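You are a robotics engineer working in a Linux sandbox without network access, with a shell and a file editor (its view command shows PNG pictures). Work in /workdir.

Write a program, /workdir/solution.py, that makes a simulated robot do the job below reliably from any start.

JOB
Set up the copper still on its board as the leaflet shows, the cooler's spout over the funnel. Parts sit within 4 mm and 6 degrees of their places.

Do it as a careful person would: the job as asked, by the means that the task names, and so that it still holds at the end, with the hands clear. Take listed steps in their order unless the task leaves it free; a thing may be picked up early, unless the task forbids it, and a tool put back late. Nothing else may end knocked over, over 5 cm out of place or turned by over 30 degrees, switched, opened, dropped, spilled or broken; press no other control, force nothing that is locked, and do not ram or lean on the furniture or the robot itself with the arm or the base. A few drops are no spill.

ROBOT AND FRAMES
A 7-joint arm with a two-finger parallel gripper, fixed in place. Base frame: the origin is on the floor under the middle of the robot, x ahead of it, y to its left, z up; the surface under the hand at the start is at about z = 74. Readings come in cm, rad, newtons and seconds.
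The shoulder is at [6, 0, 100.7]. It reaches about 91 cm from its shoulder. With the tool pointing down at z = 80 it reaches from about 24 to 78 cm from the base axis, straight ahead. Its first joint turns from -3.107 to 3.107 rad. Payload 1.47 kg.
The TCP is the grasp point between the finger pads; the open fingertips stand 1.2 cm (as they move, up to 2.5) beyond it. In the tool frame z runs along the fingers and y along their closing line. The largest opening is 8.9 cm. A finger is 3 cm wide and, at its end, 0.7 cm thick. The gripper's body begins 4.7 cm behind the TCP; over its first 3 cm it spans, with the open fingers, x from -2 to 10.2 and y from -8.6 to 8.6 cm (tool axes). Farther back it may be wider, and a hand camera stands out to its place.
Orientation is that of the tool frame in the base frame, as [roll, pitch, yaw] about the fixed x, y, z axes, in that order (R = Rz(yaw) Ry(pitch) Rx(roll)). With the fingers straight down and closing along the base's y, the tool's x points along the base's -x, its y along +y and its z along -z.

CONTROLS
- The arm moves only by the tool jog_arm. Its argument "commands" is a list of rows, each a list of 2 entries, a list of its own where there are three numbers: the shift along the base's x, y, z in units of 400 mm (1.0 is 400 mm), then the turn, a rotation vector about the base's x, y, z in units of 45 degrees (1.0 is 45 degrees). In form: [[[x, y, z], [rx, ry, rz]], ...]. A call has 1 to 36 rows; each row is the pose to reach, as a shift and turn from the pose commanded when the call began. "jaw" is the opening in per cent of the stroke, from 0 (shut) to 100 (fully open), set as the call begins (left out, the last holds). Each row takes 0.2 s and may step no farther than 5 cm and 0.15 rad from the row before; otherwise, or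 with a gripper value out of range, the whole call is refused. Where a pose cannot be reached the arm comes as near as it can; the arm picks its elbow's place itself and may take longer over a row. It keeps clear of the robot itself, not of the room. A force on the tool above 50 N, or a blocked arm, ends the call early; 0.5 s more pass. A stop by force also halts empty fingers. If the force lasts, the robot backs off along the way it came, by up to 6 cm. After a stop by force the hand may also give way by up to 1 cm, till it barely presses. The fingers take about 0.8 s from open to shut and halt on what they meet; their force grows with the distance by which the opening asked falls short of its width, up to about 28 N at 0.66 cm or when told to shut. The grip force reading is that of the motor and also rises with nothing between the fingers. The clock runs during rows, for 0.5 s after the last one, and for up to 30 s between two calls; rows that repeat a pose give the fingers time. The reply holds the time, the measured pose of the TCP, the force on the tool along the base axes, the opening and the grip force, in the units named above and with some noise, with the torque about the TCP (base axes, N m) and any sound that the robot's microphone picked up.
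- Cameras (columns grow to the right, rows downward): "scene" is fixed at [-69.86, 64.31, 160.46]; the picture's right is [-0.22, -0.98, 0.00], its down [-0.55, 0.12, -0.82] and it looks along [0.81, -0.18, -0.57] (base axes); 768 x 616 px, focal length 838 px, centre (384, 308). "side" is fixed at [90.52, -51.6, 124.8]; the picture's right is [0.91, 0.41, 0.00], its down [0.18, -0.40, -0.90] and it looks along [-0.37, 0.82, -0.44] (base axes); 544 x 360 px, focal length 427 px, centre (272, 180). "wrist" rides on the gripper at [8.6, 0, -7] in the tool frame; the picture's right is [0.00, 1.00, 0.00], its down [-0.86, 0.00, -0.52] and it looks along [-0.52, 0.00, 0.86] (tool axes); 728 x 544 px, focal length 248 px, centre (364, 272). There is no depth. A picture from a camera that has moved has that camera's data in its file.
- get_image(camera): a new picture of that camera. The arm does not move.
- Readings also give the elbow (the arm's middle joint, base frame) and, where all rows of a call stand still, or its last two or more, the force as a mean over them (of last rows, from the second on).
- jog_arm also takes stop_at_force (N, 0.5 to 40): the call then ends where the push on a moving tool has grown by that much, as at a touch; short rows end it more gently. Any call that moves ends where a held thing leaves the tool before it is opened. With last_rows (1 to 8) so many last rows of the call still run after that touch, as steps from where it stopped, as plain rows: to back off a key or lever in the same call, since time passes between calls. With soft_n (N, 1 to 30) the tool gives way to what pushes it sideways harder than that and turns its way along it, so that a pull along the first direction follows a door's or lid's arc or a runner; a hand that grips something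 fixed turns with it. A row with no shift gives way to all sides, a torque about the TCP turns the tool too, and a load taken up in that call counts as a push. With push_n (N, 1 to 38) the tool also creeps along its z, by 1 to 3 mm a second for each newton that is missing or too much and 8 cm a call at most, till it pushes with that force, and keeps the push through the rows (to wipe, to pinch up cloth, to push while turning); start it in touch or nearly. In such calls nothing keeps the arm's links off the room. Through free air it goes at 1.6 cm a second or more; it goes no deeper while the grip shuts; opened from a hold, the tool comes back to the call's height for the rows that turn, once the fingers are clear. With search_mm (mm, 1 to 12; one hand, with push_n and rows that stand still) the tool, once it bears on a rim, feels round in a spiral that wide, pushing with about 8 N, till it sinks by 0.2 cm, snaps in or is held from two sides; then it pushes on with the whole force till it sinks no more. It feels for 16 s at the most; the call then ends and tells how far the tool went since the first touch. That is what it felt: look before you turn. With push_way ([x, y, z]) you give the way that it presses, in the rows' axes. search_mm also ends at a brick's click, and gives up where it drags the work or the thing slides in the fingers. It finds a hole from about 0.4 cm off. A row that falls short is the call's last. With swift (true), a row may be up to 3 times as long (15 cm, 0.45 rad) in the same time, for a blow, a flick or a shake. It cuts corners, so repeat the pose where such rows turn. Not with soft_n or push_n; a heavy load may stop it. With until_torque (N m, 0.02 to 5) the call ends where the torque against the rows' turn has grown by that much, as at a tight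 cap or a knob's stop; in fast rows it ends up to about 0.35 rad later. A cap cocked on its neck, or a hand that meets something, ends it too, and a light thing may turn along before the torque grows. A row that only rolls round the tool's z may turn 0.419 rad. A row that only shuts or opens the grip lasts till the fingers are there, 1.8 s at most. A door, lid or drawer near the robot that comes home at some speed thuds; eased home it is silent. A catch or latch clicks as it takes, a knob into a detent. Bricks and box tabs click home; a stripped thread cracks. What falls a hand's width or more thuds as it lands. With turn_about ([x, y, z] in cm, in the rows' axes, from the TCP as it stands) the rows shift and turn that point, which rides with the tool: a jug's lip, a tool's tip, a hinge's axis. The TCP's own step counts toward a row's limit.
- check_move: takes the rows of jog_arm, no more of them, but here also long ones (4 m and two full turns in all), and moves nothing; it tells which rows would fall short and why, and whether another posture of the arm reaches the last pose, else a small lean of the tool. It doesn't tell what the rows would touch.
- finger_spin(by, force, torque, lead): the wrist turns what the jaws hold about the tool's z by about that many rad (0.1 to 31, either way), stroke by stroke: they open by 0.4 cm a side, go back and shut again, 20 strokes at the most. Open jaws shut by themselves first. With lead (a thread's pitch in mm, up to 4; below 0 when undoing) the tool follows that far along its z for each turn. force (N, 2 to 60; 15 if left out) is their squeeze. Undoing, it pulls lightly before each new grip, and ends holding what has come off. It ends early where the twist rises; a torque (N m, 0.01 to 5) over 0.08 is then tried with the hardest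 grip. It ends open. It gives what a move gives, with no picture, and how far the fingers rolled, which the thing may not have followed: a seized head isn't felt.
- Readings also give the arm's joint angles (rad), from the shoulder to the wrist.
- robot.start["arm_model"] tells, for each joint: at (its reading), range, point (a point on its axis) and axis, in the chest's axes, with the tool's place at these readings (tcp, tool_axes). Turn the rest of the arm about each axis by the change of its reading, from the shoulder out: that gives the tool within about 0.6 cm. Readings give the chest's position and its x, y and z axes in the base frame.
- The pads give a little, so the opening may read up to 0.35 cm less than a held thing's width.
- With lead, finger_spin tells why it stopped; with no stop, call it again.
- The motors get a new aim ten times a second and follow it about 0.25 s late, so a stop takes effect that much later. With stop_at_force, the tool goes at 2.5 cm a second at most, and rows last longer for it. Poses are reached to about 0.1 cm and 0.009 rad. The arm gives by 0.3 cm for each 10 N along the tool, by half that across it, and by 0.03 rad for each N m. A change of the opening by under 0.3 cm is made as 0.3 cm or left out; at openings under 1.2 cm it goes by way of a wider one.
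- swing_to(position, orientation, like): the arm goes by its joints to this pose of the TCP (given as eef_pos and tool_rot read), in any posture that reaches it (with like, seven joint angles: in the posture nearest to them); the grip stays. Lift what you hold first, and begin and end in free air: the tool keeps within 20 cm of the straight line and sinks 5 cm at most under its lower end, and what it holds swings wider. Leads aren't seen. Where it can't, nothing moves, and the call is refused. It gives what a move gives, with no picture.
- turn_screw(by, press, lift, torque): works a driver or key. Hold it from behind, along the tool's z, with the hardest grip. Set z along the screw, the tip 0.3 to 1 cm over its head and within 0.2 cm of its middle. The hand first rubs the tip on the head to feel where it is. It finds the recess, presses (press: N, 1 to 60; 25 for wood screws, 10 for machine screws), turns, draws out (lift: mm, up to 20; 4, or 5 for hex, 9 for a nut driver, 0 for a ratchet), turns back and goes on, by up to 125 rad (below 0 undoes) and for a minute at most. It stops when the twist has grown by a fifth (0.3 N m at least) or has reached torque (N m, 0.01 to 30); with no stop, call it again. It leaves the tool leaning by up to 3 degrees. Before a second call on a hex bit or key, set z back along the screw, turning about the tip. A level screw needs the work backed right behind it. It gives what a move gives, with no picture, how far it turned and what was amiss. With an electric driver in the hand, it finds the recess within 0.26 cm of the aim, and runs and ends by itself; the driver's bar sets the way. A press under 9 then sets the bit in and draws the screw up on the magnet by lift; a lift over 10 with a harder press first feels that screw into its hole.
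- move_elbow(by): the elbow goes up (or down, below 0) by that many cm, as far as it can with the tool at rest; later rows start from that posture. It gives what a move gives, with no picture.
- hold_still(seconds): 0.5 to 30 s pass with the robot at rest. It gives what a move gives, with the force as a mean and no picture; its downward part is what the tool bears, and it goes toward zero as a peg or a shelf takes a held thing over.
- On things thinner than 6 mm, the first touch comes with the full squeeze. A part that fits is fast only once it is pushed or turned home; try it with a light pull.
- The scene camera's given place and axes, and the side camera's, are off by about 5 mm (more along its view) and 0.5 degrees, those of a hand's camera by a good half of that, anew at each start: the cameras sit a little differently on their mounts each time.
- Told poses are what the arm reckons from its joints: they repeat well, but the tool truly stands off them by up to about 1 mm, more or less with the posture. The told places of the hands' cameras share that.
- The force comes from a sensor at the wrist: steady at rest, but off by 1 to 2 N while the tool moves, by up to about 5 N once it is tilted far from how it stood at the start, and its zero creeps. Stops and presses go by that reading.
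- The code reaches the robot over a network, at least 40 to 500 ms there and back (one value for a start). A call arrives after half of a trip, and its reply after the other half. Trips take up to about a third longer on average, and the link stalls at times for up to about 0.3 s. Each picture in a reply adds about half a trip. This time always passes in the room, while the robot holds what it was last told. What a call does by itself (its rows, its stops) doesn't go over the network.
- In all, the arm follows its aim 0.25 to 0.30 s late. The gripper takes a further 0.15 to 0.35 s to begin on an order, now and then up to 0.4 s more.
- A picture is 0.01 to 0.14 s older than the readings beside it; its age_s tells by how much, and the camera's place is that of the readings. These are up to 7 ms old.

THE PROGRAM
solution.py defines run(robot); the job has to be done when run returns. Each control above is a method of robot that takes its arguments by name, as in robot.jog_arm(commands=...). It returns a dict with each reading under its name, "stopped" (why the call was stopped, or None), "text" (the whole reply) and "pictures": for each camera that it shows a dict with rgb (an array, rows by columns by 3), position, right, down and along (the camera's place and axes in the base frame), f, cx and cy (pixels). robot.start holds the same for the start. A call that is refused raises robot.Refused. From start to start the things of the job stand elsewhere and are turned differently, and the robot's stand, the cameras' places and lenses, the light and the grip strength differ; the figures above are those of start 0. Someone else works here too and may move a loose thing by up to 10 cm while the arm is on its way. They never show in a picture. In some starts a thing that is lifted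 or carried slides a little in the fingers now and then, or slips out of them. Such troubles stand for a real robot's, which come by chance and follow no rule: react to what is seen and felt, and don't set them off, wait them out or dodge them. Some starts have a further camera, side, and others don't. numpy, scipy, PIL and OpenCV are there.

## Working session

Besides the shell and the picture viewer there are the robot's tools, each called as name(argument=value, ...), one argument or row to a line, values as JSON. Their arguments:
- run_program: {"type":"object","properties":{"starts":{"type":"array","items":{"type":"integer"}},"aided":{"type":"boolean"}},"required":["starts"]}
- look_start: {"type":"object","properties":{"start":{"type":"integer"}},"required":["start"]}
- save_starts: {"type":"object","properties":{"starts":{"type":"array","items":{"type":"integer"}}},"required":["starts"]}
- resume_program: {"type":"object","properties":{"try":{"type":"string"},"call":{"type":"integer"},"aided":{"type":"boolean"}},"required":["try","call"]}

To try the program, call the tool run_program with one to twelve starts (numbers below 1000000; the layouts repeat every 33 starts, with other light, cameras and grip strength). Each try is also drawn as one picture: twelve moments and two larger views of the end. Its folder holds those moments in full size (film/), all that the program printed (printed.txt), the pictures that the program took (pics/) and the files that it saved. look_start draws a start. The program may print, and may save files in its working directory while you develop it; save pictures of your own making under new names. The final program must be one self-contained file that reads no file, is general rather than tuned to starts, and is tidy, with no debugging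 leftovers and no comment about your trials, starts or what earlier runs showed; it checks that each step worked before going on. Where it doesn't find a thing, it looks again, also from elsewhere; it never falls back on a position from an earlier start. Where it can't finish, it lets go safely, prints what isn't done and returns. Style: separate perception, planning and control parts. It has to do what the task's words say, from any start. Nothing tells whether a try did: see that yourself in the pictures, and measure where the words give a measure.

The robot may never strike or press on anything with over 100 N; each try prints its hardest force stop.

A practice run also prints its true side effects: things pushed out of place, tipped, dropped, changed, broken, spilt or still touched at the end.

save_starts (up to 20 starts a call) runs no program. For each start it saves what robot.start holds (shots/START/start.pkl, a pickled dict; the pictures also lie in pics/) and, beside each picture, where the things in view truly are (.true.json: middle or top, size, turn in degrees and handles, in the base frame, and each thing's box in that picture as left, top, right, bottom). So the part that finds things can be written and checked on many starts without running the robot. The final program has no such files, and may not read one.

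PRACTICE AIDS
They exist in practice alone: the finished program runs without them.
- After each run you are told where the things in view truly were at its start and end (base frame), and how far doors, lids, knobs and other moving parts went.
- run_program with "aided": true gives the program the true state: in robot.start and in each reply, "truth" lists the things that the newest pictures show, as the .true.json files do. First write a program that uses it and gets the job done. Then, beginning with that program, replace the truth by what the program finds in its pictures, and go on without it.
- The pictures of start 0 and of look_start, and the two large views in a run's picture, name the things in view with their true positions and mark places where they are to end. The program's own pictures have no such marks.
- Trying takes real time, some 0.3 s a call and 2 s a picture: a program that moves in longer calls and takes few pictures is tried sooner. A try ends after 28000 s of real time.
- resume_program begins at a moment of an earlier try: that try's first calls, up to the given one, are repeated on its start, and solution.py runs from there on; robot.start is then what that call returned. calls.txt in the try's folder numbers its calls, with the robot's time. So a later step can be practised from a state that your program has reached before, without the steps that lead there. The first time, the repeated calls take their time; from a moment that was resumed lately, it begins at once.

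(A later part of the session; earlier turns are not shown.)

```bash
cd /workdir; cat src/f_plan.py
```

```text
# ======================================================================================
# Planning
# ======================================================================================

MOST_SLANT = np.radians(80)
STAND_OFF = 7.0
LIFT = 3.0
ROUTE_MARGIN = 2.5
ROUTE_BANDS = ((0, 95), (30, 76), (30, 66), (30, 56), (30, 46), (42, 95), (42, 66), (52, 95), (52, 66))
LEAST_GAP = 0.28
FREE_HEIGHT = BENCH + 17


def gaps(things, points, horizon=3.0):
    """For each point, the distance to the bench or the nearest thing, up to `horizon`."""
    flat = points.reshape(-1, 3)
    nearest = np.minimum(flat[:, 2] - BENCH, horizon)
    low, high = flat.min(0) - horizon, flat.max(0) + horizon
    for name, frame in things.items():
        shape = SHAPES[name]
        middle = apply(frame, shape.middle)
        if np.linalg.norm(middle - np.clip(middle, low, high)) < shape.size:
            near = np.flatnonzero(((flat - middle) ** 2).sum(1) < (shape.size + horizon) ** 2)
            nearest[near] = np.minimum(nearest[near], shape.distance(apply(inverse(frame), flat[near])))
    return nearest.reshape(points.shape[:-1])


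def finger_gap(things, tools, opening):
    return gaps(things, apply_each(tools, finger_points(opening, links=False)), 1.2).min(-1)


def arm_gap(things, joints):
    """For each posture, how far the arm is from the things and from the mast behind its shoulder."""
    spheres, radii = arm_spheres(joints)
    mast = np.linalg.norm(spheres[..., :2] - MAST, axis=-1) - MAST_RADIUS
    return (np.minimum(gaps(things, spheres, 11.0), mast) - radii).min(1)


def robot_gap(things, tools, joints, opening, load=None):
    """For each pose, how far the hand, the arm and the load (points in the tool frame) are from everything."""
    points = finger_points(opening) if load is None else np.vstack([finger_points(opening), load])
    return np.min([gaps(things, apply_each(tools, points)).min(1),
                   gaps(things, apply_each(tools, BODY_POINTS), 3.4).min(1) - 0.3, arm_gap(things, joints)], axis=0)


def backed_off(tools, by):
    return shifted(tools, -by * tools[..., :3, 2])


def separation(a, b):
    """The distance and the angle between two poses."""
    return np.linalg.norm(a[:3, 3] - b[:3, 3]), np.linalg.norm(vector_of(b[:3, :3] @ a[:3, :3].T))


class Line:
    """A straight move of the tool."""

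    def __init__(self, start, end):
        self.start, self.end = start, end

    def at(self, share):
        turn = vector_of(self.end[:3, :3] @ self.start[:3, :3].T)
        return pose(self.start[:3, 3] * (1 - share) + self.end[:3, 3] * share, rot_of(turn * share) @ self.start[:3, :3])

    def count(self, step, turn):
        """How many steps of at most this length and this turn the move takes."""
        marks = [self.at(share) for share in np.linspace(0, 1, 7)]
        parts = np.array([separation(a, b) for a, b in zip(marks, marks[1:])])
        return max(1, int(np.ceil(6 * (parts / [step, turn]).max())))

    def sampled(self, step=2.0, turn=0.12):
        return np.array([self.at(share) for share in np.linspace(0, 1, self.count(step, turn) + 1)])


class Sweep(Line):
    """A move that goes round the shoulder and keeps an upright load upright."""

    def __init__(self, start, end):
        super().__init__(start, end)
        self.polars = np.array([to_polar(start), to_polar(end)])

    def at(self, share):
        return from_polar([1 - share, share] @ self.polars)


def plan_line(things, start, end, joints, opening, least=LEAST_GAP / 2):
    """The joint angles at the end of a straight move, or None if the move is not free."""
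    tools = Line(start, end).sampled(1.2)
    track = joints_along(tools, joints)
    if track is None or robot_gap(things, tools, track, opening).min() < least:
        return None
    return track[-1]


def within_reach(start, end, joints):
    """The last pose on a straight move to which the arm can follow it."""
    marks = (Line(start, end).at(share) for share in np.linspace(1, 0.1, 10))
    return next((mark for mark in marks if joints_along(Line(start, mark).sampled(), joints) is not None), start)


def route_options(start, end, lowest):
    """Ways from one pose to another, the shortest first: up, across and down."""
    ends = np.array([to_polar(start), to_polar(end)])
    options = []
    for height in np.arange(max(ends[:, 2].min(), lowest), 126, 3.0):
        for near, far in ROUTE_BANDS:
            if 95 > far > ends[:, 1].max() or 30 < near < ends[:, 1].min():
                continue
            vias = [np.r_[p[0], np.clip(p[1], near, far), max(p[2], height), p[3:]] for p in ends]
            marks = [start, from_polar(vias[0]), from_polar(vias[1]), end]
            length = sum(separation(a, b)[0] for a, b in zip(marks, marks[1:]))
            options.append((length + 0.2 * height, marks))
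    for _, marks in sorted(options, key=lambda option: option[0]):
        yield [Sweep(a, b) for a, b in zip(marks, marks[1:]) if max(separation(a, b)) > 0.01]


def plan_route(things, start, end, joints, opening, load=None, lowest=0.0):
    """Free sweeps between two poses and the joint angles after them, or None."""
    ends = np.array([start, end])
    hand = np.vstack([finger_points(opening), BODY_POINTS] + ([] if load is None else [load]))
    end_gaps = robot_gap(things, ends, np.array([joints, usual_joints(ends[1:])[0][0]]), opening, load)
    if max(separation(start, end)) <= 0.01:
        return [], joints
    for legs in route_options(start, end, lowest):
        tools = np.vstack([leg.sampled() for leg in legs])
        away = np.linalg.norm(tools[:, None, :2, 3] - ends[:, :2, 3], axis=2)
        needed = np.minimum((end_gaps - 0.4 * np.abs(end_gaps) + 0.25 * away).min(1), ROUTE_MARGIN)
        if (gaps(things, apply_each(tools, hand)).min(1) < needed).any():
            continue
        track = joints_along(tools, joints)
        if track is not None and (robot_gap(things, tools, track, opening, load) >= needed).all():
            return legs, track[-1]
    return None


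def plan_straightening(things, tool, joints, opening, load=None):
    """Postures, short free ways apart, that bring the elbow up while the tool stays where it is."""
    postures = [joints]
    least = min(robot_gap(things, tool[None], joints[None], opening, load)[0] - 0.5, 1.5)
    while abs(postures[-1][2]) > 0.15 and least > 0.4:
        guess = postures[-1] - np.clip(postures[-1], -0.25, 0.25) * (np.arange(7) == 2)
        posture, reached = solve_joints(tool[None], guess[None], 16, np.arange(7) != 2)
        track = np.linspace(postures[-1], posture[0], 5)
        if (not reached[0] or np.abs(track[-1] - track[0]).max() > 0.7 or abs(track[-1, 4]) > max(1.3, abs(track[0, 4]))
                or robot_gap(things, forward(track)[0], track, opening, load).min() < least):
            break
        postures.append(posture[0])
    return postures[1:]


def plan_unwinding(things, goal, joints, opening, load=None):
    """Postures on the joints' straight way to the usual posture at a pose; none if that way is not free."""
    track = np.linspace(joints, usual_joints(goal[None])[0][0], 41)
    return track[4::4] if robot_gap(things, forward(track)[0], track, opening, load).min() > ROUTE_MARGIN else []


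def open_width(grip, spare):
    return min(grip.width + 2 * spare, FULL_OPENING)


def attitudes(grip, ends, turns):
    """The tool's possible orientations on a part that goes between two poses, each with a cost, the best first."""
    downs = [-(frame @ turns)[:, 2, :3] for frame in ends]
    found = []
    for tilt in grip.tilts:
        for roll in grip.rolls:
            for flip in (0, np.pi) if grip.fold < SPINS or grip.pinch else (0,):
                rotation = rot_of(np.multiply(grip.roll_axis, roll)) @ rot_y(-tilt) @ DOWN @ rot_z(flip)
                slants = [np.arccos(np.clip((down @ grip.axes @ rotation[:, 2]).max(), -1, 1)) for down in downs]
                cost = abs(tilt) * (2.2 if grip.pinch else 1.2) + max(0.0, -rotation[2, 0]) + 1.5 * abs(roll - grip.rolls[0])
                if max(slants) < MOST_SLANT:
                    found.append((0.8 * np.hypot(*slants) if any(map(is_tipped, ends)) else cost, rotation))
    return sorted(found, key=lambda attitude: attitude[0])


def grasps_at(step, rotation):
    """The tool poses on a part that have this orientation, with a cost for a poor hold, the best first."""
    grip, tip = step.grip, fingertip(step.grip.width)
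    band = np.linspace(*grip.band, 16)
    spots = grid(steps(grip.offset, 0.5), np.arange(0.1, 2.3, 0.15))
    grasps = poses(band.mean(0) - np.c_[spots[:, 0], 0 * spots[:, 0], tip - spots[:, 1]] @ rotation.T, rotation)
    sinks = np.arange(0, 2.01, 0.1)
    local = ((band - sinks[:, None, None] * UP)[None] - grasps[:, None, None, :3, 3]) @ rotation
    borne = (np.abs(local[..., 0]) < PAD_HALF_WIDTH - 0.1) & (local[..., 2] < tip - 0.1) & (local[..., 2] > tip - 3.0)
    length = borne[:, 0].mean(1) * np.linalg.norm(band[-1] - band[0])
    depth = borne.any(2).mean(1)
    cost = 1.5 * np.maximum(0, 1 - length / 1.2) + 1.5 * (1 - depth) + 0.15 * np.abs(spots[:, 0]) + 0.02 * spots[:, 1]
    free = length > 0.3
    fingers = finger_points(grip.width)
    hand = np.vstack([fingers + np.sign(fingers) * [0, 0.6 if grip.pinch else 0.2, 0],
                      finger_points(open_width(grip, 0.9)), BODY_POINTS])
    grasps = pose(rotation=grip.axes) @ grasps
    free &= SHAPES[step.part].distance(apply_each(grasps, hand)).min(1) > 0.13
    order = [index for index in np.argsort(cost) if free[index]]
    return grasps[order], cost[order]


def posture_costs(things, tools, rise, grip):
    """For each tool pose: how awkward it is to get there, to rise and to back off; infinite where it cannot."""
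    marks = np.vstack([tools, backed_off(tools, STAND_OFF), shifted(tools, rise * UP)])
    joints, reached = usual_joints(marks)
    cost = (0.12 * np.abs(joints[:, 6]) + 0.25 * np.abs(joints[:, 4]) + 0.6 * np.maximum(0, np.abs(joints[:, 6]) - 2.0)
            + 2.0 * np.maximum(0, 0.85 + 3 * grip.sag - joints[:, 3]) + 2.0 * np.maximum(0, joints[:, 3] - 2.9))
    reached &= np.abs([to_polar(tool)[3] for tool in marks]) < 2.9
    gap = np.minimum(gaps(things, apply_each(marks, BODY_POINTS)).min(1) - 0.3, arm_gap(things, joints))
    gap = np.minimum(gap, gaps(things, apply_each(marks, finger_points(grip.width)[-60:])).min(1) + 1.0)
    cost += 0.5 * np.maximum(0, 2.0 - gap)
    return np.where(reached & (gap > 0.3), cost, np.inf).reshape(3, -1).max(0)


def crowding_costs(things, tools, grip):
    """A cost for fingers that come close to other things; infinite where they would touch."""
    gap = np.minimum(finger_gap(things, tools, grip.width), finger_gap(things, tools, open_width(grip, 0.5)))
    room = finger_gap(things, tools, open_width(grip, 0.9))
    return np.where(gap > LEAST_GAP, 0.25 * (2.4 - gap - room) + 2.0 * np.maximum(0, 0.45 - gap), np.inf)


@dataclass
class Transfer:
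    """How a part is moved: the tool's poses where it is taken and where it is let go."""
    step: Step
    pick: np.ndarray
    place: np.ndarray
    grasp: np.ndarray
    opening: float = 0.0
    route: list = None

    @property
    def goal(self):
        return self.place @ inverse(self.grasp)

    def regrasp(self, grasp):
        self.place, self.grasp = self.goal @ grasp, grasp


def lift_of(step, things):
    """How far the part is raised straight up when it is taken."""
    home = STEP_OF[step.part]
    seated = np.linalg.norm(things[step.part][:2, 3] - apply(things['board'], home.place)[:2]) < 4
    return home.rise if seated else LIFT


def transfer_options(step, things):
    """Pairs of a way to take the part and a way to set it down, the best first."""
    grip, others = step.grip, without(things, step.part)
    ends = ((things[step.part], lift_of(step, things)), (seat_of(step, things), step.rise))
    turns = poses(np.zeros((grip.spins, 3)), [rot_z(a) for a in 2 * np.pi * np.arange(grip.spins) / grip.spins])
    index = np.arange(grip.spins)
    matching = np.where((index[:, None] - index) * grip.fold % grip.spins == 0, 0, np.inf)
    options = []
    for base_cost, rotation in attitudes(grip, [frame for frame, _ in ends], turns):
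        while options and options[0][0] < base_cost + 1.0:
            yield options.pop(0)[1]
        grasps, hold_costs = grasps_at(step, rotation)
        if not len(grasps):
            continue
        sides = []
        for frame, height in ends:
            tools = frame @ turns @ grasps[:, None]
            costs = np.tile(posture_costs(others, tools[0], height, grip), (len(grasps), 1))
            usable = np.isfinite(costs[0])
            if not usable.any():
                break
            costs[:, usable] += crowding_costs(others, tools[:, usable], grip)
            sides.append((tools, costs))
        else:
            (picks, pick_costs), (places, place_costs) = sides
            total = base_cost + hold_costs[:, None, None] + pick_costs[:, :, None] + place_costs[:, None] + matching
            for _ in range(6):
                g, i, j = np.unravel_index(np.argmin(total), total.shape)
                if np.isfinite(total[g, i, j]):
                    options.append((total[g, i, j], Transfer(step, picks[g, i], places[g, j], turns[i] @ grasps[g])))
                    total[:, i] += 0.3
                    total[:, :, j] += 0.3
                    total[:, i, j] = np.inf
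            options.sort(key=lambda option: option[0])
    yield from (option[1] for option in options)


def load_points(part, grasp):
    return apply(inverse(grasp), SHAPES[part].skin(1.3)[0])


def widest_opening(things, tool, grip):
    """As wide an opening as the things around the fingers leave room for."""
    tools = np.array([backed_off(tool, by) for by in (0, 1.5, 3)])
    widths = [open_width(grip, spare) for spare in ((0.45,) if grip.deeper else (1.2, 0.9, 0.7, 0.5))]
    room = [min(finger_gap(things, tools, width).min(), 0.6) for width in widths]
    return next(width for width, gap in zip(widths, room) if gap >= max(room) - 0.1)


def can_set_down(transfer, things, tool, joints):
    """Whether the held part can be carried from this pose to its place, and let go there."""
    step = transfer.step
    hover = shifted(transfer.place, step.rise * UP)
    way = plan_route(things, tool, hover, joints, step.grip.width, load_points(step.part, transfer.grasp))
    at = way if way is None else plan_line(things, hover, transfer.place, way[1], step.grip.width)
    clear = backed_off(transfer.place, STAND_OFF)
    return at is not None and plan_line(things, transfer.place, clear, at, open_width(step.grip, 0.5)) is not None


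def plan_transfer(step, things, tool, joints, tries=40):
    """The best transfer of which every move is free, or None."""
    others = without(things, step.part)
    for transfer, _ in zip(transfer_options(step, things), range(tries)):
        transfer.opening = widest_opening(others, transfer.pick, step.grip)
        ready, lifted = backed_off(transfer.pick, STAND_OFF), shifted(transfer.pick, lift_of(step, things) * UP)
        way = plan_route(things, tool, ready, joints, transfer.opening, lowest=FREE_HEIGHT)
        if way is None:
            continue
        transfer.route, at = way
        at = plan_line(others, ready, transfer.pick, at, transfer.opening)
        at = at if at is None else plan_line(others, transfer.pick, lifted, at, step.grip.width)
        if at is not None and can_set_down(transfer, others, lifted, at):
            return transfer
    return None


def built_before(step, things):
    """Where the things will be when it is this step's turn."""
    return {**things, **{earlier.part: things['board'] @ pose(earlier.place) for earlier in STEPS[:STEPS.index(STEP_OF[step.part])]}}


def first_of(options):
    return next(filter(None, options), None)


def free_spots(part, things, bench, near, tipped=False):
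    """Poses on the bench with room for a part round them, the handiest first; the pipe stands only in its cradle."""
    if part == 'pipe' and not tipped:
        return [things['cradle']] if 'cradle' in things else []
    size = min(SHAPES[part].size, 8.0)
    places = grid(*[middle + steps(64, 2.0) for middle in SHOULDER[:2]], [BENCH])
    distance = np.linalg.norm(places[:, :2] - SHOULDER[:2], axis=1)
    places = places[(distance > 32) & (distance < 62) & (depth_in(bench, places) > 0.7 * size)]
    taken = np.vstack([apply(frame, SHAPES[name].skin(2.0)[0]) for name, frame in things.items()])
    room = np.array([np.linalg.norm(taken[:, :2] - place[:2], axis=1).min() for place in places]) - size
    places, room = places[room > 1.5], room[room > 1.5]
    merit = np.minimum(room, 8) - 0.1 * np.linalg.norm(places[:, :2] - near[:2], axis=1)
    return [pose(places[index]) for index in best_apart(places, merit, 3, 12)]


def aside_poses(part, things, bench, rest):
    """Poses on free spots for a part that rests like this; if it lies, with its top not away from the robot."""
    shape, tipped = SHAPES[part], is_tipped(rest)
    others = without(things, part, *['cradle'] * (part == 'pipe' and not tipped))
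    for spot in free_spots(part, things, bench, things[part][:3, 3], tipped):
        if tipped:
            yaws = heading(SHOULDER - spot[:3, 3]) - heading(rest[:3, 2]) + np.array([0, 0.8, -0.8, 1.5, -1.5])
        else:
            yaws = np.arange(6 if part == 'bucket' else 1) * np.pi / 3
        for yaw in yaws:
            goal = pose(rotation=rot_z(yaw)) @ rest
            goal = spot @ shifted(goal, -apply(goal, shape.middle) * [1, 1, 0] * tipped)
            if gaps(others, apply(goal, shape.skin(1.0)[0]) + 1.2 * UP).min() > 0.8:
                yield goal


def plan_aside(holders, things, bench, tool, joints, helps, rest=np.eye(4)):
    """A transfer that sets a part aside so that `helps` holds for the things afterwards, or None.

    `holders` are the part's step with each of the grips that may be used.
    """
    part = holders[0].part
    transfers = (first_of(plan_transfer(holder.aside(goal), things, tool, joints, 12) for holder in holders)
                 for goal in aside_poses(part, things, bench, rest))
    return first_of(transfer for transfer in islice(filter(None, transfers), 4) if helps({**things, part: transfer.goal}))


def poised_over(part, things):
    """A tool pose high over a part, and its joint angles."""
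    tool = from_polar([heading(things[part][:3, 3] - SHOULDER), 40, BENCH + 42, 0, 0, 0])
    return tool, usual_joints(tool[None])[0][0]


def can_do(step, things):
    """Whether a step could be done with the things standing like this."""
    return plan_transfer(step, things, *poised_over(step.part, things), 20) is not None


def holders_of(step, things):
    """The step with each grip by which the fingers can get at its part, narrowed to the tilts at which they can."""
    frame, holders = things[step.part], []
    for grip in (step.grip, *step.spares * is_tipped(frame)):
        tilts = [tilt for tilt in grip.tilts
                 if first_of(transfer_options(replace(step, grip=replace(grip, tilts=[tilt])).aside(frame), things))]
        holders += [replace(step, grip=replace(grip, tilts=tilts))] * bool(tilts)
    return holders


def ways_to_rest(part, frame):
    """The rests in which a part that now has this pose may be set aside, the most upright first."""
    as_it_lies = [laid(part, frame[:3, :3])] * (has_yaw(part) and is_tipped(frame))
    others = sorted(rests_of(part), key=lean_of) + [laid(part, rot_x(np.pi / 2))]
    return [np.eye(4)] + as_it_lies + others * (part != 'pipe')


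def plan_progress(step, things, bench, tool, joints, leeway=0.4):
    """The transfer that does a step; else the first of a few that set the part aside, to be taken anew.

    The first may leave it leaning more than now by `leeway`; each further one has to bring it nearer to upright.
    """
    transfer, lean = plan_transfer(step, things, tool, joints), lean_of(things[step.part])
    holders = holders_of(step, things) if transfer is None and lean + leeway > 0 else []
    if not holders:
        return transfer

    def helps(later):
        return plan_progress(step, later, bench, *poised_over(step.part, later), -0.15) is not None

    rests = [rest for rest in ways_to_rest(step.part, things[step.part]) if lean - 2.2 < lean_of(rest) < min(lean + leeway, 2.6)]
    return (first_of(plan_transfer(holder, things, tool, joints) for holder in holders if holder.grip.band is not step.grip.band)
            or first_of(plan_aside(holders, things, bench, tool, joints, helps, rest) for rest in rests))


def plan_next(step, things, bench, tool, joints):
    """A transfer that brings a step nearer, if need be by clearing a neighbour away; or None."""
    transfer = plan_progress(step, things, bench, tool, joints)
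    place = things[step.part][:3, 3]
    loose = {other.part: np.linalg.norm(things[other.part][:3, 3] - place) - SHAPES[other.part].size
             for other in steps_left(things) if other.part != step.part and other.part in things}
    near = [name for name in sorted(loose, key=loose.get) if loose[name] < 12][:4]
    for group in [[name] for name in near] + [near[:count] for count in range(2, len(near) + 1)]:
        def helps(later):
            return plan_progress(step, without(later, *group[1:]), bench, *poised_over(step.part, later)) is not None

        if transfer is None and helps(without(things, group[0])):
            transfer = plan_aside([STEP_OF[group[0]]], things, bench, tool, joints, helps)
    return transfer


def plan_early(step, things, bench, tool, joints):
    """A transfer that fetches a part now if the still, as it grows, would bar the way to it; else None."""
    def in_reach(now):
        return can_do(step, built_before(step, now))

    far = np.linalg.norm(things[step.part][:2, 3] - SHOULDER[:2]) > 60
    return plan_aside([step], things, bench, tool, joints, in_reach) if far and not in_reach(things) else None


def plan_set_down(transfer, things, bench, tool, joints):
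    """A transfer that leaves the part in the hand on a free spot, or None."""
    step, grasp = transfer.step, transfer.grasp
    for spot in free_spots(step.part, things, bench, tool[:3, 3]):
        yaws = [0] if step.part == 'pipe' else steps(np.pi, np.pi / 8)
        goals = np.array([turned(spot, rot_z(yaw), spot[:3, 3]) for yaw in yaws])
        costs = posture_costs(things, goals @ grasp, LIFT, step.grip) + crowding_costs(things, goals @ grasp, step.grip)
        for index in np.argsort(costs)[:3]:
            option = Transfer(step.aside(goals[index]), transfer.pick, goals[index] @ grasp, grasp)
            if np.isfinite(costs[index]) and can_set_down(option, things, tool, joints):
                return option
    return None


def survey_views(bearing, side):
    """Polar poses from which the camera sees the whole bench, round the board's bearing."""
    rows = [(-0.6, 57, 104, 0, -0.55), (0, 57, 104, 0, -0.55), (0.6, 57, 104, 0, -0.55), (0.65, 35, 102, 0, -0.4),
            (0, 33, 102, 0, -0.4), (-0.65, 35, 102, 0, -0.4), (0, 48, 97, -1.9, -0.1), (0, 48, 97, 1.9, -0.1)]
    return [np.array([bearing + side * offset, distance, height, side * twist, 0, lean]) for offset, distance, height, twist, lean in rows]


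def other_views(bearing):
    """Polar poses that look at the bench from elsewhere and from nearer."""
    rows = [(offset, 34, 95, twist, -0.3) for offset, twist in ((-1.1, 0), (-0.65, 1.2), (-0.2, -1.2), (0.2, 1.2), (0.65, -1.2), (1.1, 0))]
    rows += [(offset, 62, 102, 0, -0.5) for offset in (1.0, 0.3, -0.3, -1.0)]
    return [np.array([bearing + offset, distance, height, twist, 0, lean]) for offset, distance, height, twist, lean in rows]


def views_of(place, height=19.0):
    """Polar poses that look at one place from three sides."""
    bearing, distance = heading(place - SHOULDER), np.linalg.norm(place[:2] - SHOULDER[:2])
    top = place[2] + height
    if distance > 64:
        far = min((distance - 64) / 24, 1.0)
        return [np.array([bearing + side * 0.16, 65 + 8 * far, top + 1, -side * 0.6, 0, -0.38 - 0.22 * far]) for side in (0, 1, -1)]
    return [np.array([bearing, max(distance + 2, 31), top, twist, 0, -0.35]) for twist in (0, 1.5, -1.5)]


def plan_view(things, view, tool, joints, opening, load=None):
    """A way to a polar pose, or to the nearest free one above it or farther out; None if there is none."""
    for rise, out in sorted(grid(np.arange(0, 25, 3.0), np.arange(0, 13, 3.0)).tolist(), key=lambda shift: shift[0] + 1.4 * shift[1]):
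        goal = from_polar(view + [0, out, rise, 0, 0, 0.025 * out * np.cos(view[3])])
        posture, reached = usual_joints(goal[None])
        if reached[0] and robot_gap(things, goal[None], posture, opening, load)[0] > 2.9:
            way = plan_route(things, tool, goal, joints, opening, load, FREE_HEIGHT)
            if way is not None:
                return way[0]
    return None
```

```bash
cd /workdir; cat src/g_control.py
```

```text
# ======================================================================================
# Control
# ======================================================================================

TOUCH = 4.0
ROWS_PER_CALL = 36
SEATED = 0.3
NUDGES = np.vstack([np.zeros(3), circle(0.22, 0, 6), np.zeros(3), circle(0.42, 0, 6)])
MOST_MOVES = 8
MOST_SETBACKS = 40
MOST_REPEATS = 8


class Setback(Exception):
    """A move did not do what it was meant to do; `place` is where to look for the cause."""

    def __init__(self, text, place=None):
        super().__init__(text)
        self.place = place


MISHAPS = (Setback, ArithmeticError, LookupError, ValueError, cv2.error)


def eased(count):
    """Shares of a way of so many steps, with shorter steps at its ends."""
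    index = np.arange(count + 2)
    speeds = np.minimum(1, 0.35 * np.minimum(index + 1, count + 2 - index))
    return np.cumsum(speeds) / speeds.sum()


class Arm:
    """The robot's controls, in poses and cm."""

    def __init__(self, robot):
        self.robot, self.reading = robot, robot.start

    @property
    def twisted(self):
        """Whether the elbow or the wrist has wandered far from the usual posture."""
        return abs(self.joints[2]) > 1.2 or abs(self.joints[4]) > 1.4

    @property
    def tool(self):
        return pose(self.reading['eef_pos'], Rotation.from_euler('xyz', self.reading['tool_rot']).as_matrix())

    @property
    def joints(self):
        return np.array(self.reading['joint angles'])

    @property
    def opening(self):
        return self.reading['opening']

    def _call(self, control, **arguments):
        try:
            self.reading = control(**arguments)
        except self.robot.Refused as refusal:
            raise Setback(f'the robot refused a move ({refusal})') from None

    def jog(self, tools, opening=None, **options):
        """Passes through the poses, one to a row; returns why it stopped early, if it did."""
        if opening is not None:
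            options['jaw'] = float(np.clip(100 * opening / FULL_OPENING, 0, 100))
        for done in range(0, len(tools), ROWS_PER_CALL):
            now, marks = self.tool, tools[done:done + ROWS_PER_CALL]
            rows = [[((mark[:3, 3] - now[:3, 3]) / 40).tolist(), (vector_of(mark[:3, :3] @ now[:3, :3].T) / (np.pi / 4)).tolist()]
                    for mark in marks]
            self._call(self.robot.jog_arm, commands=rows, **options)
            if self.reading['stopped'] or separation(self.tool, marks[-1])[0] > 1.0:
                return self.reading['stopped'] or 'out of reach'
        return None

    def glide(self, legs, step=4.4, turn=0.13, opening=None):
        """Runs along the legs, slowing down at the ends of each."""
        calls = [[]]
        for leg in legs:
            tools = [leg.at(share) for share in eased(leg.count(step, turn))]
            if calls[-1] and len(calls[-1]) + len(tools) > ROWS_PER_CALL:
                calls.append([])
            calls[-1] += tools
        for tools in calls:
            stopped = self.jog(tools or [self.tool], opening)
            if stopped:
                raise Setback(f'the arm did not get through ({stopped})')

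    def move_to(self, tool, step=2.0):
        self.glide([Line(self.tool, tool)], step, 0.08)

    def move_toward(self, tool, step=2.0):
        """Goes straight toward a pose, as far as the arm reaches."""
        self.move_to(within_reach(self.tool, tool, self.joints), step)

    def feel_along(self, marks, force=TOUCH):
        """Goes through (pose, step) marks until it touches something; tells why it stopped on the way."""
        starts = [self.tool] + [tool for tool, _ in marks]
        tools = [row for start, (end, step) in zip(starts, marks) for row in Line(start, end).sampled(step, 0.03)[1:]]
        return self.jog(tools, stop_at_force=force)

    def swing_to(self, tool, posture=None):
        """Goes by its joints to a pose in free air, in this posture or else in the usual one."""
        posture = usual_joints(tool[None])[0][0] if posture is None else posture
        angles = Rotation.from_matrix(tool[:3, :3]).as_euler('xyz')
        self._call(self.robot.swing_to, position=tool[:3, 3].tolist(), orientation=angles.tolist(), like=posture.tolist())

    def set_opening(self, opening):
        self.jog([self.tool], opening)

    def photo(self, mount):
        return Picture(self.robot.get_image(camera='wrist')['pictures']['wrist'], mount, self.tool, self.opening)


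class Lookout:
    """Takes the hand's camera to where it sees the things."""

    def __init__(self, arm, watch):
        self.arm, self.watch = arm, watch
        self.bearing = to_polar(arm.tool)[0]

    def photo(self):
        return self.arm.photo(self.watch.mount)

    def go_to(self, view):
        """Goes to a polar pose, or a free one above it; tells whether there was a way."""
        legs = plan_view(self.watch.things, view, self.arm.tool, self.arm.joints, self.arm.opening)
        if legs is not None:
            self.arm.glide(legs)
        return legs is not None

    def withdraw(self):
        self.go_to(np.array([to_polar(self.arm.tool)[0], 36, BENCH + 44, 0, 0, -0.3]))

    def photos_from(self, views):
        pictures = []
        for view in views:
            self.straighten()
            if self.go_to(view):
                pictures.append(self.photo())
        return pictures

    def straighten(self, things=None, load=None):
        """Brings the elbow back up where it has wandered: on the spot if there is room, else high over everything."""
        arm, tool = self.arm, self.arm.tool
        if abs(arm.joints[2]) > 0.35:
            with suppress(Setback):
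                for posture in plan_straightening(things or self.watch.things, tool, arm.joints, arm.opening, load):
                    arm.swing_to(tool, posture)
        if arm.twisted:
            self.untwist(things, load)

    def untwist(self, things=None, load=None):
        """Brings the arm into its usual posture, high over everything."""
        arm, things = self.arm, things or self.watch.things
        high = np.array([to_polar(arm.tool)[0], 42, BENCH + 46 + 8 * (load is not None), 0, 0, -0.3 * (load is None)])
        legs = plan_view(things, high, arm.tool, arm.joints, arm.opening, load)
        if legs is not None:
            arm.glide(legs)
        else:
            now = to_polar(arm.tool)
            arm.feel_along([(from_polar([now[0], min(now[1], 58), max(now[2] + 1, high[2]), *now[3:]]), 0.5)], 2 * TOUCH)
        if arm.tool[2, 3] < high[2] - 14:
            raise Setback('the arm cannot rise')
        self._swing_to(from_polar(high), things, load)

    def _swing_to(self, goal, things, load=None):
        """Swings into the usual posture at a pose: at once, or where that is refused, bit by bit."""
        arm = self.arm
        try:
            arm.swing_to(goal)
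        except Setback:
            for posture in plan_unwinding(things, goal, arm.joints, arm.opening, load):
                arm.swing_to(forward(posture[None])[0][0], posture)

    def survey(self):
        """Finds all the things at the start."""
        arm, watch = self.arm, self.watch
        with suppress(Setback):
            arm.move_to(shifted(arm.tool, UP * max(0, BENCH + 33 - arm.tool[2, 3])), 4.0)
        self._swing_to(from_polar([self.bearing, 50, BENCH + 33, 0, 0, -0.4]), watch.things)
        self.bearing = watch.board_bearing(arm.robot.start['pictures']['scene'])
        pictures = self.photos_from(survey_views(self.bearing, 1 if to_polar(arm.tool)[0] < self.bearing else -1))
        watch.find_all(pictures, self.middle)
        if 'board' in watch.things:
            self.bearing = heading(watch.things['board'][:3, 3] - SHOULDER)
        self._find_missing(pictures, self.middle, 66, 2)
        if self.wanted:
            self._find_missing(pictures + self.photos_from(other_views(self.bearing)), self.middle, 66, 4)

    @property
    def middle(self):
        return from_polar([self.bearing, 55, BENCH, 0, 0, 0])[:3, 3]

    @property
    def wanted(self):
        return [name for name in self.watch.missing if name == 'board' or name in STEP_OF]

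    def _find_missing(self, pictures, middle, reach, ways):
        """Seeks what is missing in the pictures, and takes a closer look at what they show only faintly."""
        watch = self.watch
        for _ in range(2):
            if watch.missing:
                watch.find(watch.missing, pictures, middle, reach, ways)
            faint = [name for name in watch.things if name in STEP_OF and watch.certainty[name] < SURE]
            for name in faint:
                pictures += self._look_closely(name, ways)
            if not set(faint) & set(self.wanted):
                return

    def _look_closely(self, name, ways):
        watch = self.watch
        place = apply(watch.things[name], SHAPES[name].middle)
        pictures = self.photos_from(views_of(place, 11 + SHAPES[name].size))
        if pictures:
            watch.find([name], pictures, place, 2 * SHAPES[name].size + 4, ways)
        watch.certainty[name] = SURE
        return pictures

    def search(self, place):
        """Checks the things round a place and seeks what is lost, there and then everywhere."""
        watch, pictures = self.watch, []
        for views, middle, reach in ((views_of(np.r_[place[:2], BENCH], 24), place, 26),
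                                     (survey_views(self.bearing, 1), self.middle, 66), (other_views(self.bearing), self.middle, 66)):
            pictures += self.photos_from(views)
            watch.forget(*watch.gone(pictures, watch.things))
            if pictures:
                self._find_missing(pictures, middle, reach, 4)
            if not self.wanted:
                return

    def expect(self, picture, names):
        """Raises a setback if the picture shows that any of these things has gone from its place."""
        gone = self.watch.gone([picture], names)
        if gone:
            place = self.watch.things[gone[0]][:3, 3]
            self.watch.forget(*gone)
            raise Setback(f'not where it was: the {", the ".join(gone)}', place)

    def check_placed(self, step, seat):
        """Sees how a part sits that has just been let go, from other sides too if there is doubt."""
        watch, part = self.watch, step.part
        pictures = [self.photo()]
        watch.note(part, watch.at_seat(part, seat, pictures))
        if watch.certainty[part] < LIKELY + 0.05 or misfit(step, watch.things) > 0.7 or part == 'bucket':
            pictures += self.photos_from(views_of(apply(seat, SHAPES[part].middle), 11 + SHAPES[part].size))
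            watch.note(part, watch.at_seat(part, seat, pictures))
        if watch.certainty[part] < GONE:
            watch.forget(part)
            raise Setback(f'the {part} did not stay where it was put', seat[:3, 3])
        if watch.certainty[part] < LIKELY + 0.05:
            watch.dim.add(part)
        watch.certainty[part] = SURE


class Mover:
    """Takes a part, carries it and sets it down."""

    def __init__(self, arm, lookout):
        self.arm, self.lookout, self.watch = arm, lookout, lookout.watch
        self.transfer, self.grasp, self.grip_opening = None, None, 0.0

    @property
    def others(self):
        return without(self.watch.things, self.transfer.step.part)

    @property
    def holding(self):
        return self.transfer is not None and self.arm.opening > 0.25

    def move(self, transfer):
        if self._approach(transfer):
            self._take(transfer)
            self._deliver()

    def _approach(self, transfer):
        """Goes up to the part and looks at it; tells whether the plan still fits."""
        watch, part = self.watch, transfer.step.part
        self.arm.glide(transfer.route, opening=transfer.opening)
        picture, before = self.lookout.photo(), watch.things[part]
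        sighting = watch.follow(part, [picture])
        distance, angle = separation(sighting.frame @ transfer.grasp, transfer.pick)
        if sighting.score < LIKELY - 0.05 or (has_yaw(part) and distance > 0.5):
            watch.forget(part)
            raise Setback(f'the {part} is not where it was', before[:3, 3])
        watch.things[part] = sighting.frame
        self.lookout.expect(picture, watch.neighbours(part))
        transfer.pick = sighting.frame @ transfer.grasp
        return distance < 0.5 and angle < 0.15

    def _take(self, transfer):
        """Closes on the part, which the pads then centre and square between them, and lifts it."""
        arm, step, pick = self.arm, transfer.step, transfer.pick
        frame, lift, grip = self.watch.things[step.part], lift_of(step, self.watch.things), step.grip
        arm.feel_along([(backed_off(pick, 4.5), 0.5), (backed_off(pick, 0.6), 0.5), (backed_off(pick, -grip.deeper), 0.2)])
        reached = (arm.tool[:3, 3] - pick[:3, 3]) @ pick[:3, 2] > -0.3
        if reached:
            if grip.deeper:
                arm.move_to(shifted(arm.tool, 0.08 * UP))
            off = inverse(pick) @ arm.tool
            transfer.regrasp(transfer.grasp @ pose(off[:3, 3] * [1, 0, 1], rot_y(vector_of(off[:3, :3])[1])))
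            arm.set_opening(0)
        if not reached or abs(arm.opening - grip.width + 0.1) > min(0.6, 0.5 * grip.width):
            arm.set_opening(transfer.opening)
            arm.move_to(backed_off(pick, STAND_OFF))
            self.watch.forget(step.part)
            raise Setback(f'the fingers missed the {step.part}', frame[:3, 3])
        self.transfer, self.grasp, self.grip_opening = transfer, transfer.grasp, arm.opening
        self.watch.placed.discard(step.part)
        arm.move_to(shifted(arm.tool, lift * UP), 1.0)

    def _check_hold(self):
        change, self.grip_opening = abs(self.arm.opening - self.grip_opening), self.arm.opening
        if not self.holding or change > 0.5:
            raise Setback(f'the {self.transfer.step.part} has slipped')

    def _deliver(self):
        arm, transfer = self.arm, self.transfer
        step = transfer.step
        self._check_hold()
        way = plan_route(self.others, arm.tool, shifted(transfer.place, step.rise * UP), arm.joints, arm.opening,
                         load_points(step.part, transfer.grasp))
        if way is None:
            raise Setback(f'there is no free way for the {step.part}')
        arm.glide(way[0], 3.2, 0.11)
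        self._line_up()
        self._lower()
        seat = shifted(transfer.goal, (arm.tool - transfer.place)[:3, 3] * [1, 1, 0])
        self.watch.things[step.part] = seat
        if step.spot is None:
            self.watch.placed.add(step.part)
        self._let_go()
        self.lookout.check_placed(step, seat)

    def _line_up(self):
        """Looks at the held part and its seat until it hangs right over it."""
        arm, watch, transfer = self.arm, self.watch, self.transfer
        step, support = transfer.step, 0.0
        for _ in range(3):
            self._check_hold()
            picture = self.lookout.photo()
            spin = inverse(seat_of(step, watch.things))[:3, :3] @ transfer.goal[:3, :3]
            sighting = watch.in_hand(step, picture, self.grasp)
            if sighting.support < support - 0.12:
                sighting = watch.in_hand(step, picture, transfer.grasp)
            support = sighting.support
            if support < 0.33:
                if step.spot is None:
                    raise Setback(f'the {step.part} does not hang as it should')
                return
            watch.things[step.part] = sighting.frame
            transfer.grasp = inverse(sighting.frame) @ picture.tool
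            self.lookout.expect(picture, step.bases)
            for base in step.bases:
                watch.settle(base, picture)
            transfer.place = seat_of(step, watch.things) @ pose(rotation=spin) @ transfer.grasp
            hover = shifted(transfer.place, step.rise * UP)
            distance, angle = separation(arm.tool, hover)
            if distance < 0.6 and angle < 0.06:
                return
            arm.move_to(hover)

    def _lower(self):
        """Lowers the part till it touches; where it catches on a rim, tries again a little to the side."""
        arm, transfer = self.arm, self.transfer
        step = transfer.step
        short = self._feel_down(transfer.place)
        for nudge in NUDGES if step.socketed else []:
            if short < SEATED or (nudge.any() and short > step.entry + 0.5):
                break
            if nudge.any():
                arm.move_to(shifted(arm.tool, 0.5 * UP), 0.5)
            else:
                arm.move_to(shifted(transfer.place, step.rise * UP), 1.0)
                self._line_up()
            short = self._feel_down(shifted(transfer.place, nudge))
        if short >= SEATED and step.spot is None:
            arm.move_to(shifted(transfer.place, step.rise * UP), 1.0)
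            raise Setback(f'the {step.part} does not go into its place')

    def _feel_down(self, place):
        """Goes down to a pose, and on from each touch for as long as the part sinks; returns how far short it ends."""
        arm, step = self.arm, self.transfer.step
        short = arm.tool[2, 3] - place[2, 3]
        while True:
            marks = [(min(short, step.rise - 0.8), 0.4), (step.entry + 0.3, 0.4), (0.4, 0.15 + 0.03 * step.entry), (-0.8, 0.12)]
            arm.feel_along([(shifted(place, height * UP), pace) for height, pace in marks if height <= short], 3.0)
            self._check_hold()
            before, short = short, arm.tool[2, 3] - place[2, 3]
            if short < SEATED or short > before - 0.15:
                return short
            place = shifted(place, (arm.tool - place)[:3, 3] * [1, 1, 0])

    def _let_go(self):
        arm = self.arm
        arm.set_opening(widest_opening(self.others, arm.tool, self.transfer.step.grip))
        self.transfer = None
        arm.move_toward(backed_off(arm.tool, STAND_OFF), 1.6)

    def empty_hand(self):
        """Sets down what the hand still holds; forgets where a part is that it has lost."""
        arm, watch = self.arm, self.watch
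        if self.holding:
            arm.set_opening(0)
        if self.holding:
            self.grip_opening = arm.opening
            self.lookout.straighten(self.others, load_points(self.transfer.step.part, self.transfer.grasp))
            transfer = plan_set_down(self.transfer, self.others, watch.bench, arm.tool, arm.joints)
            back = self.transfer.step.aside(self.transfer.pick @ inverse(self.transfer.grasp))
            self.transfer = transfer or replace(self.transfer, step=back, place=self.transfer.pick)
            self._deliver()
        elif self.transfer is not None:
            watch.forget(self.transfer.step.part)
            self.transfer = None
            arm.move_to(shifted(arm.tool, LIFT * UP))

    def put_down(self):
        """Lowers a part that cannot be carried anywhere till something bears it, and lets go."""
        if self.holding:
            self.arm.feel_along([(shifted(self.arm.tool, (BENCH - self.arm.tool[2, 3]) * UP), 0.5)], 3.0)
            self.watch.forget(self.transfer.step.part)
            self._let_go()


class Job:
    """Builds the still step by step, and deals with what goes wrong on the way."""

    def __init__(self, robot):
        self.arm = Arm(robot)
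        self.watch = Watch(self.arm.tool, robot.start['pictures']['wrist'])
        self.lookout = Lookout(self.arm, self.watch)
        self.mover = Mover(self.arm, self.lookout)
        self.moves = dict.fromkeys(STEP_OF, 0)
        self.placings = dict.fromkeys(STEP_OF, 0)
        self.unchecked = list(STEPS)

    def _plan(self, planner, step):
        self.lookout.straighten()
        return planner(step, self.watch.things, self.watch.bench, self.arm.tool, self.arm.joints)

    def _fetch_early(self):
        while self.unchecked:
            step = self.unchecked.pop()
            transfer = self._plan(plan_early, step) if step.part in self.watch.things else None
            if transfer is not None:
                self.unchecked += [step] * (self.moves[step.part] < 2)
                self.moves[step.part] += 1
                self.mover.move(transfer)

    def _next_step(self):
        left = steps_left(self.watch.things, [part for part, count in self.placings.items() if count > 2])
        return left[0] if left else None

    def _work(self):
        """Does the steps that are left; returns what keeps it from going on, if anything does."""
        if 'board' not in self.watch.things:
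            return 'the board cannot be found'
        self._fetch_early()
        while step := self._next_step():
            if step.part not in self.watch.things:
                self.lookout.search(self.lookout.middle)
                if step.part not in self.watch.things:
                    return f'the {step.part} cannot be found'
                continue
            if self.moves[step.part] >= MOST_MOVES:
                return f'the {step.part} cannot be put in its place'
            self.moves[step.part] += 1
            transfer = self._plan(plan_next, step)
            if transfer is None:
                self.lookout.untwist()
                transfer = self._plan(plan_next, step)
            if transfer is None:
                self.moves[step.part] += 2
                place = self.watch.things[step.part][:3, 3]
                self.watch.forget(step.part)
                raise Setback(f'the {step.part} cannot be reached', place)
            self.mover.move(transfer)
            self.placings[step.part] += misfit(step, self.watch.things) < 2
        self._inspect()
        return None

    def _inspect(self):
        """Looks the finished still over from both ends."""
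        board = self.watch.things['board']
        for along in (RECEIVER, STILL):
            for picture in self.lookout.photos_from(views_of(apply(board, [along, 0, 0]), 36)[:1]):
                self.lookout.expect(picture, [*STEP_OF, 'board'])

    def run(self):
        trouble, obstacle, setbacks = None, 'too much went wrong', []
        while len(setbacks) < MOST_SETBACKS:
            try:
                if self.watch.bench is None:
                    self.lookout.survey()
                elif trouble is not None:
                    self.mover.empty_hand()
                    self.lookout.search(trouble)
                obstacle = self._work()
                break
            except MISHAPS as setback:
                print(f'Setback: {setback}.')
                trouble = self.arm.tool[:3, 3] if getattr(setback, 'place', None) is None else setback.place
                setbacks.append(str(setback))
                if setbacks[-MOST_REPEATS:].count(str(setback)) == MOST_REPEATS:
                    break
        self._finish(obstacle)

    def _finish(self, obstacle):
        """Leaves the hand empty and clear, and tells what is not done."""
        for action in (self.mover.empty_hand, self.mover.put_down, self.lookout.withdraw):
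            try:
                action()
            except MISHAPS as setback:
                print(f'While taking the hand clear: {setback}.')
        left = [step.part for step in steps_left(self.watch.things)]
        if obstacle:
            print(f'Stopped: {obstacle}.')
        print(f'Not done: {", ".join(left)}.' if left else 'The still is set up.')


def run(robot):
    Job(robot).run()
```

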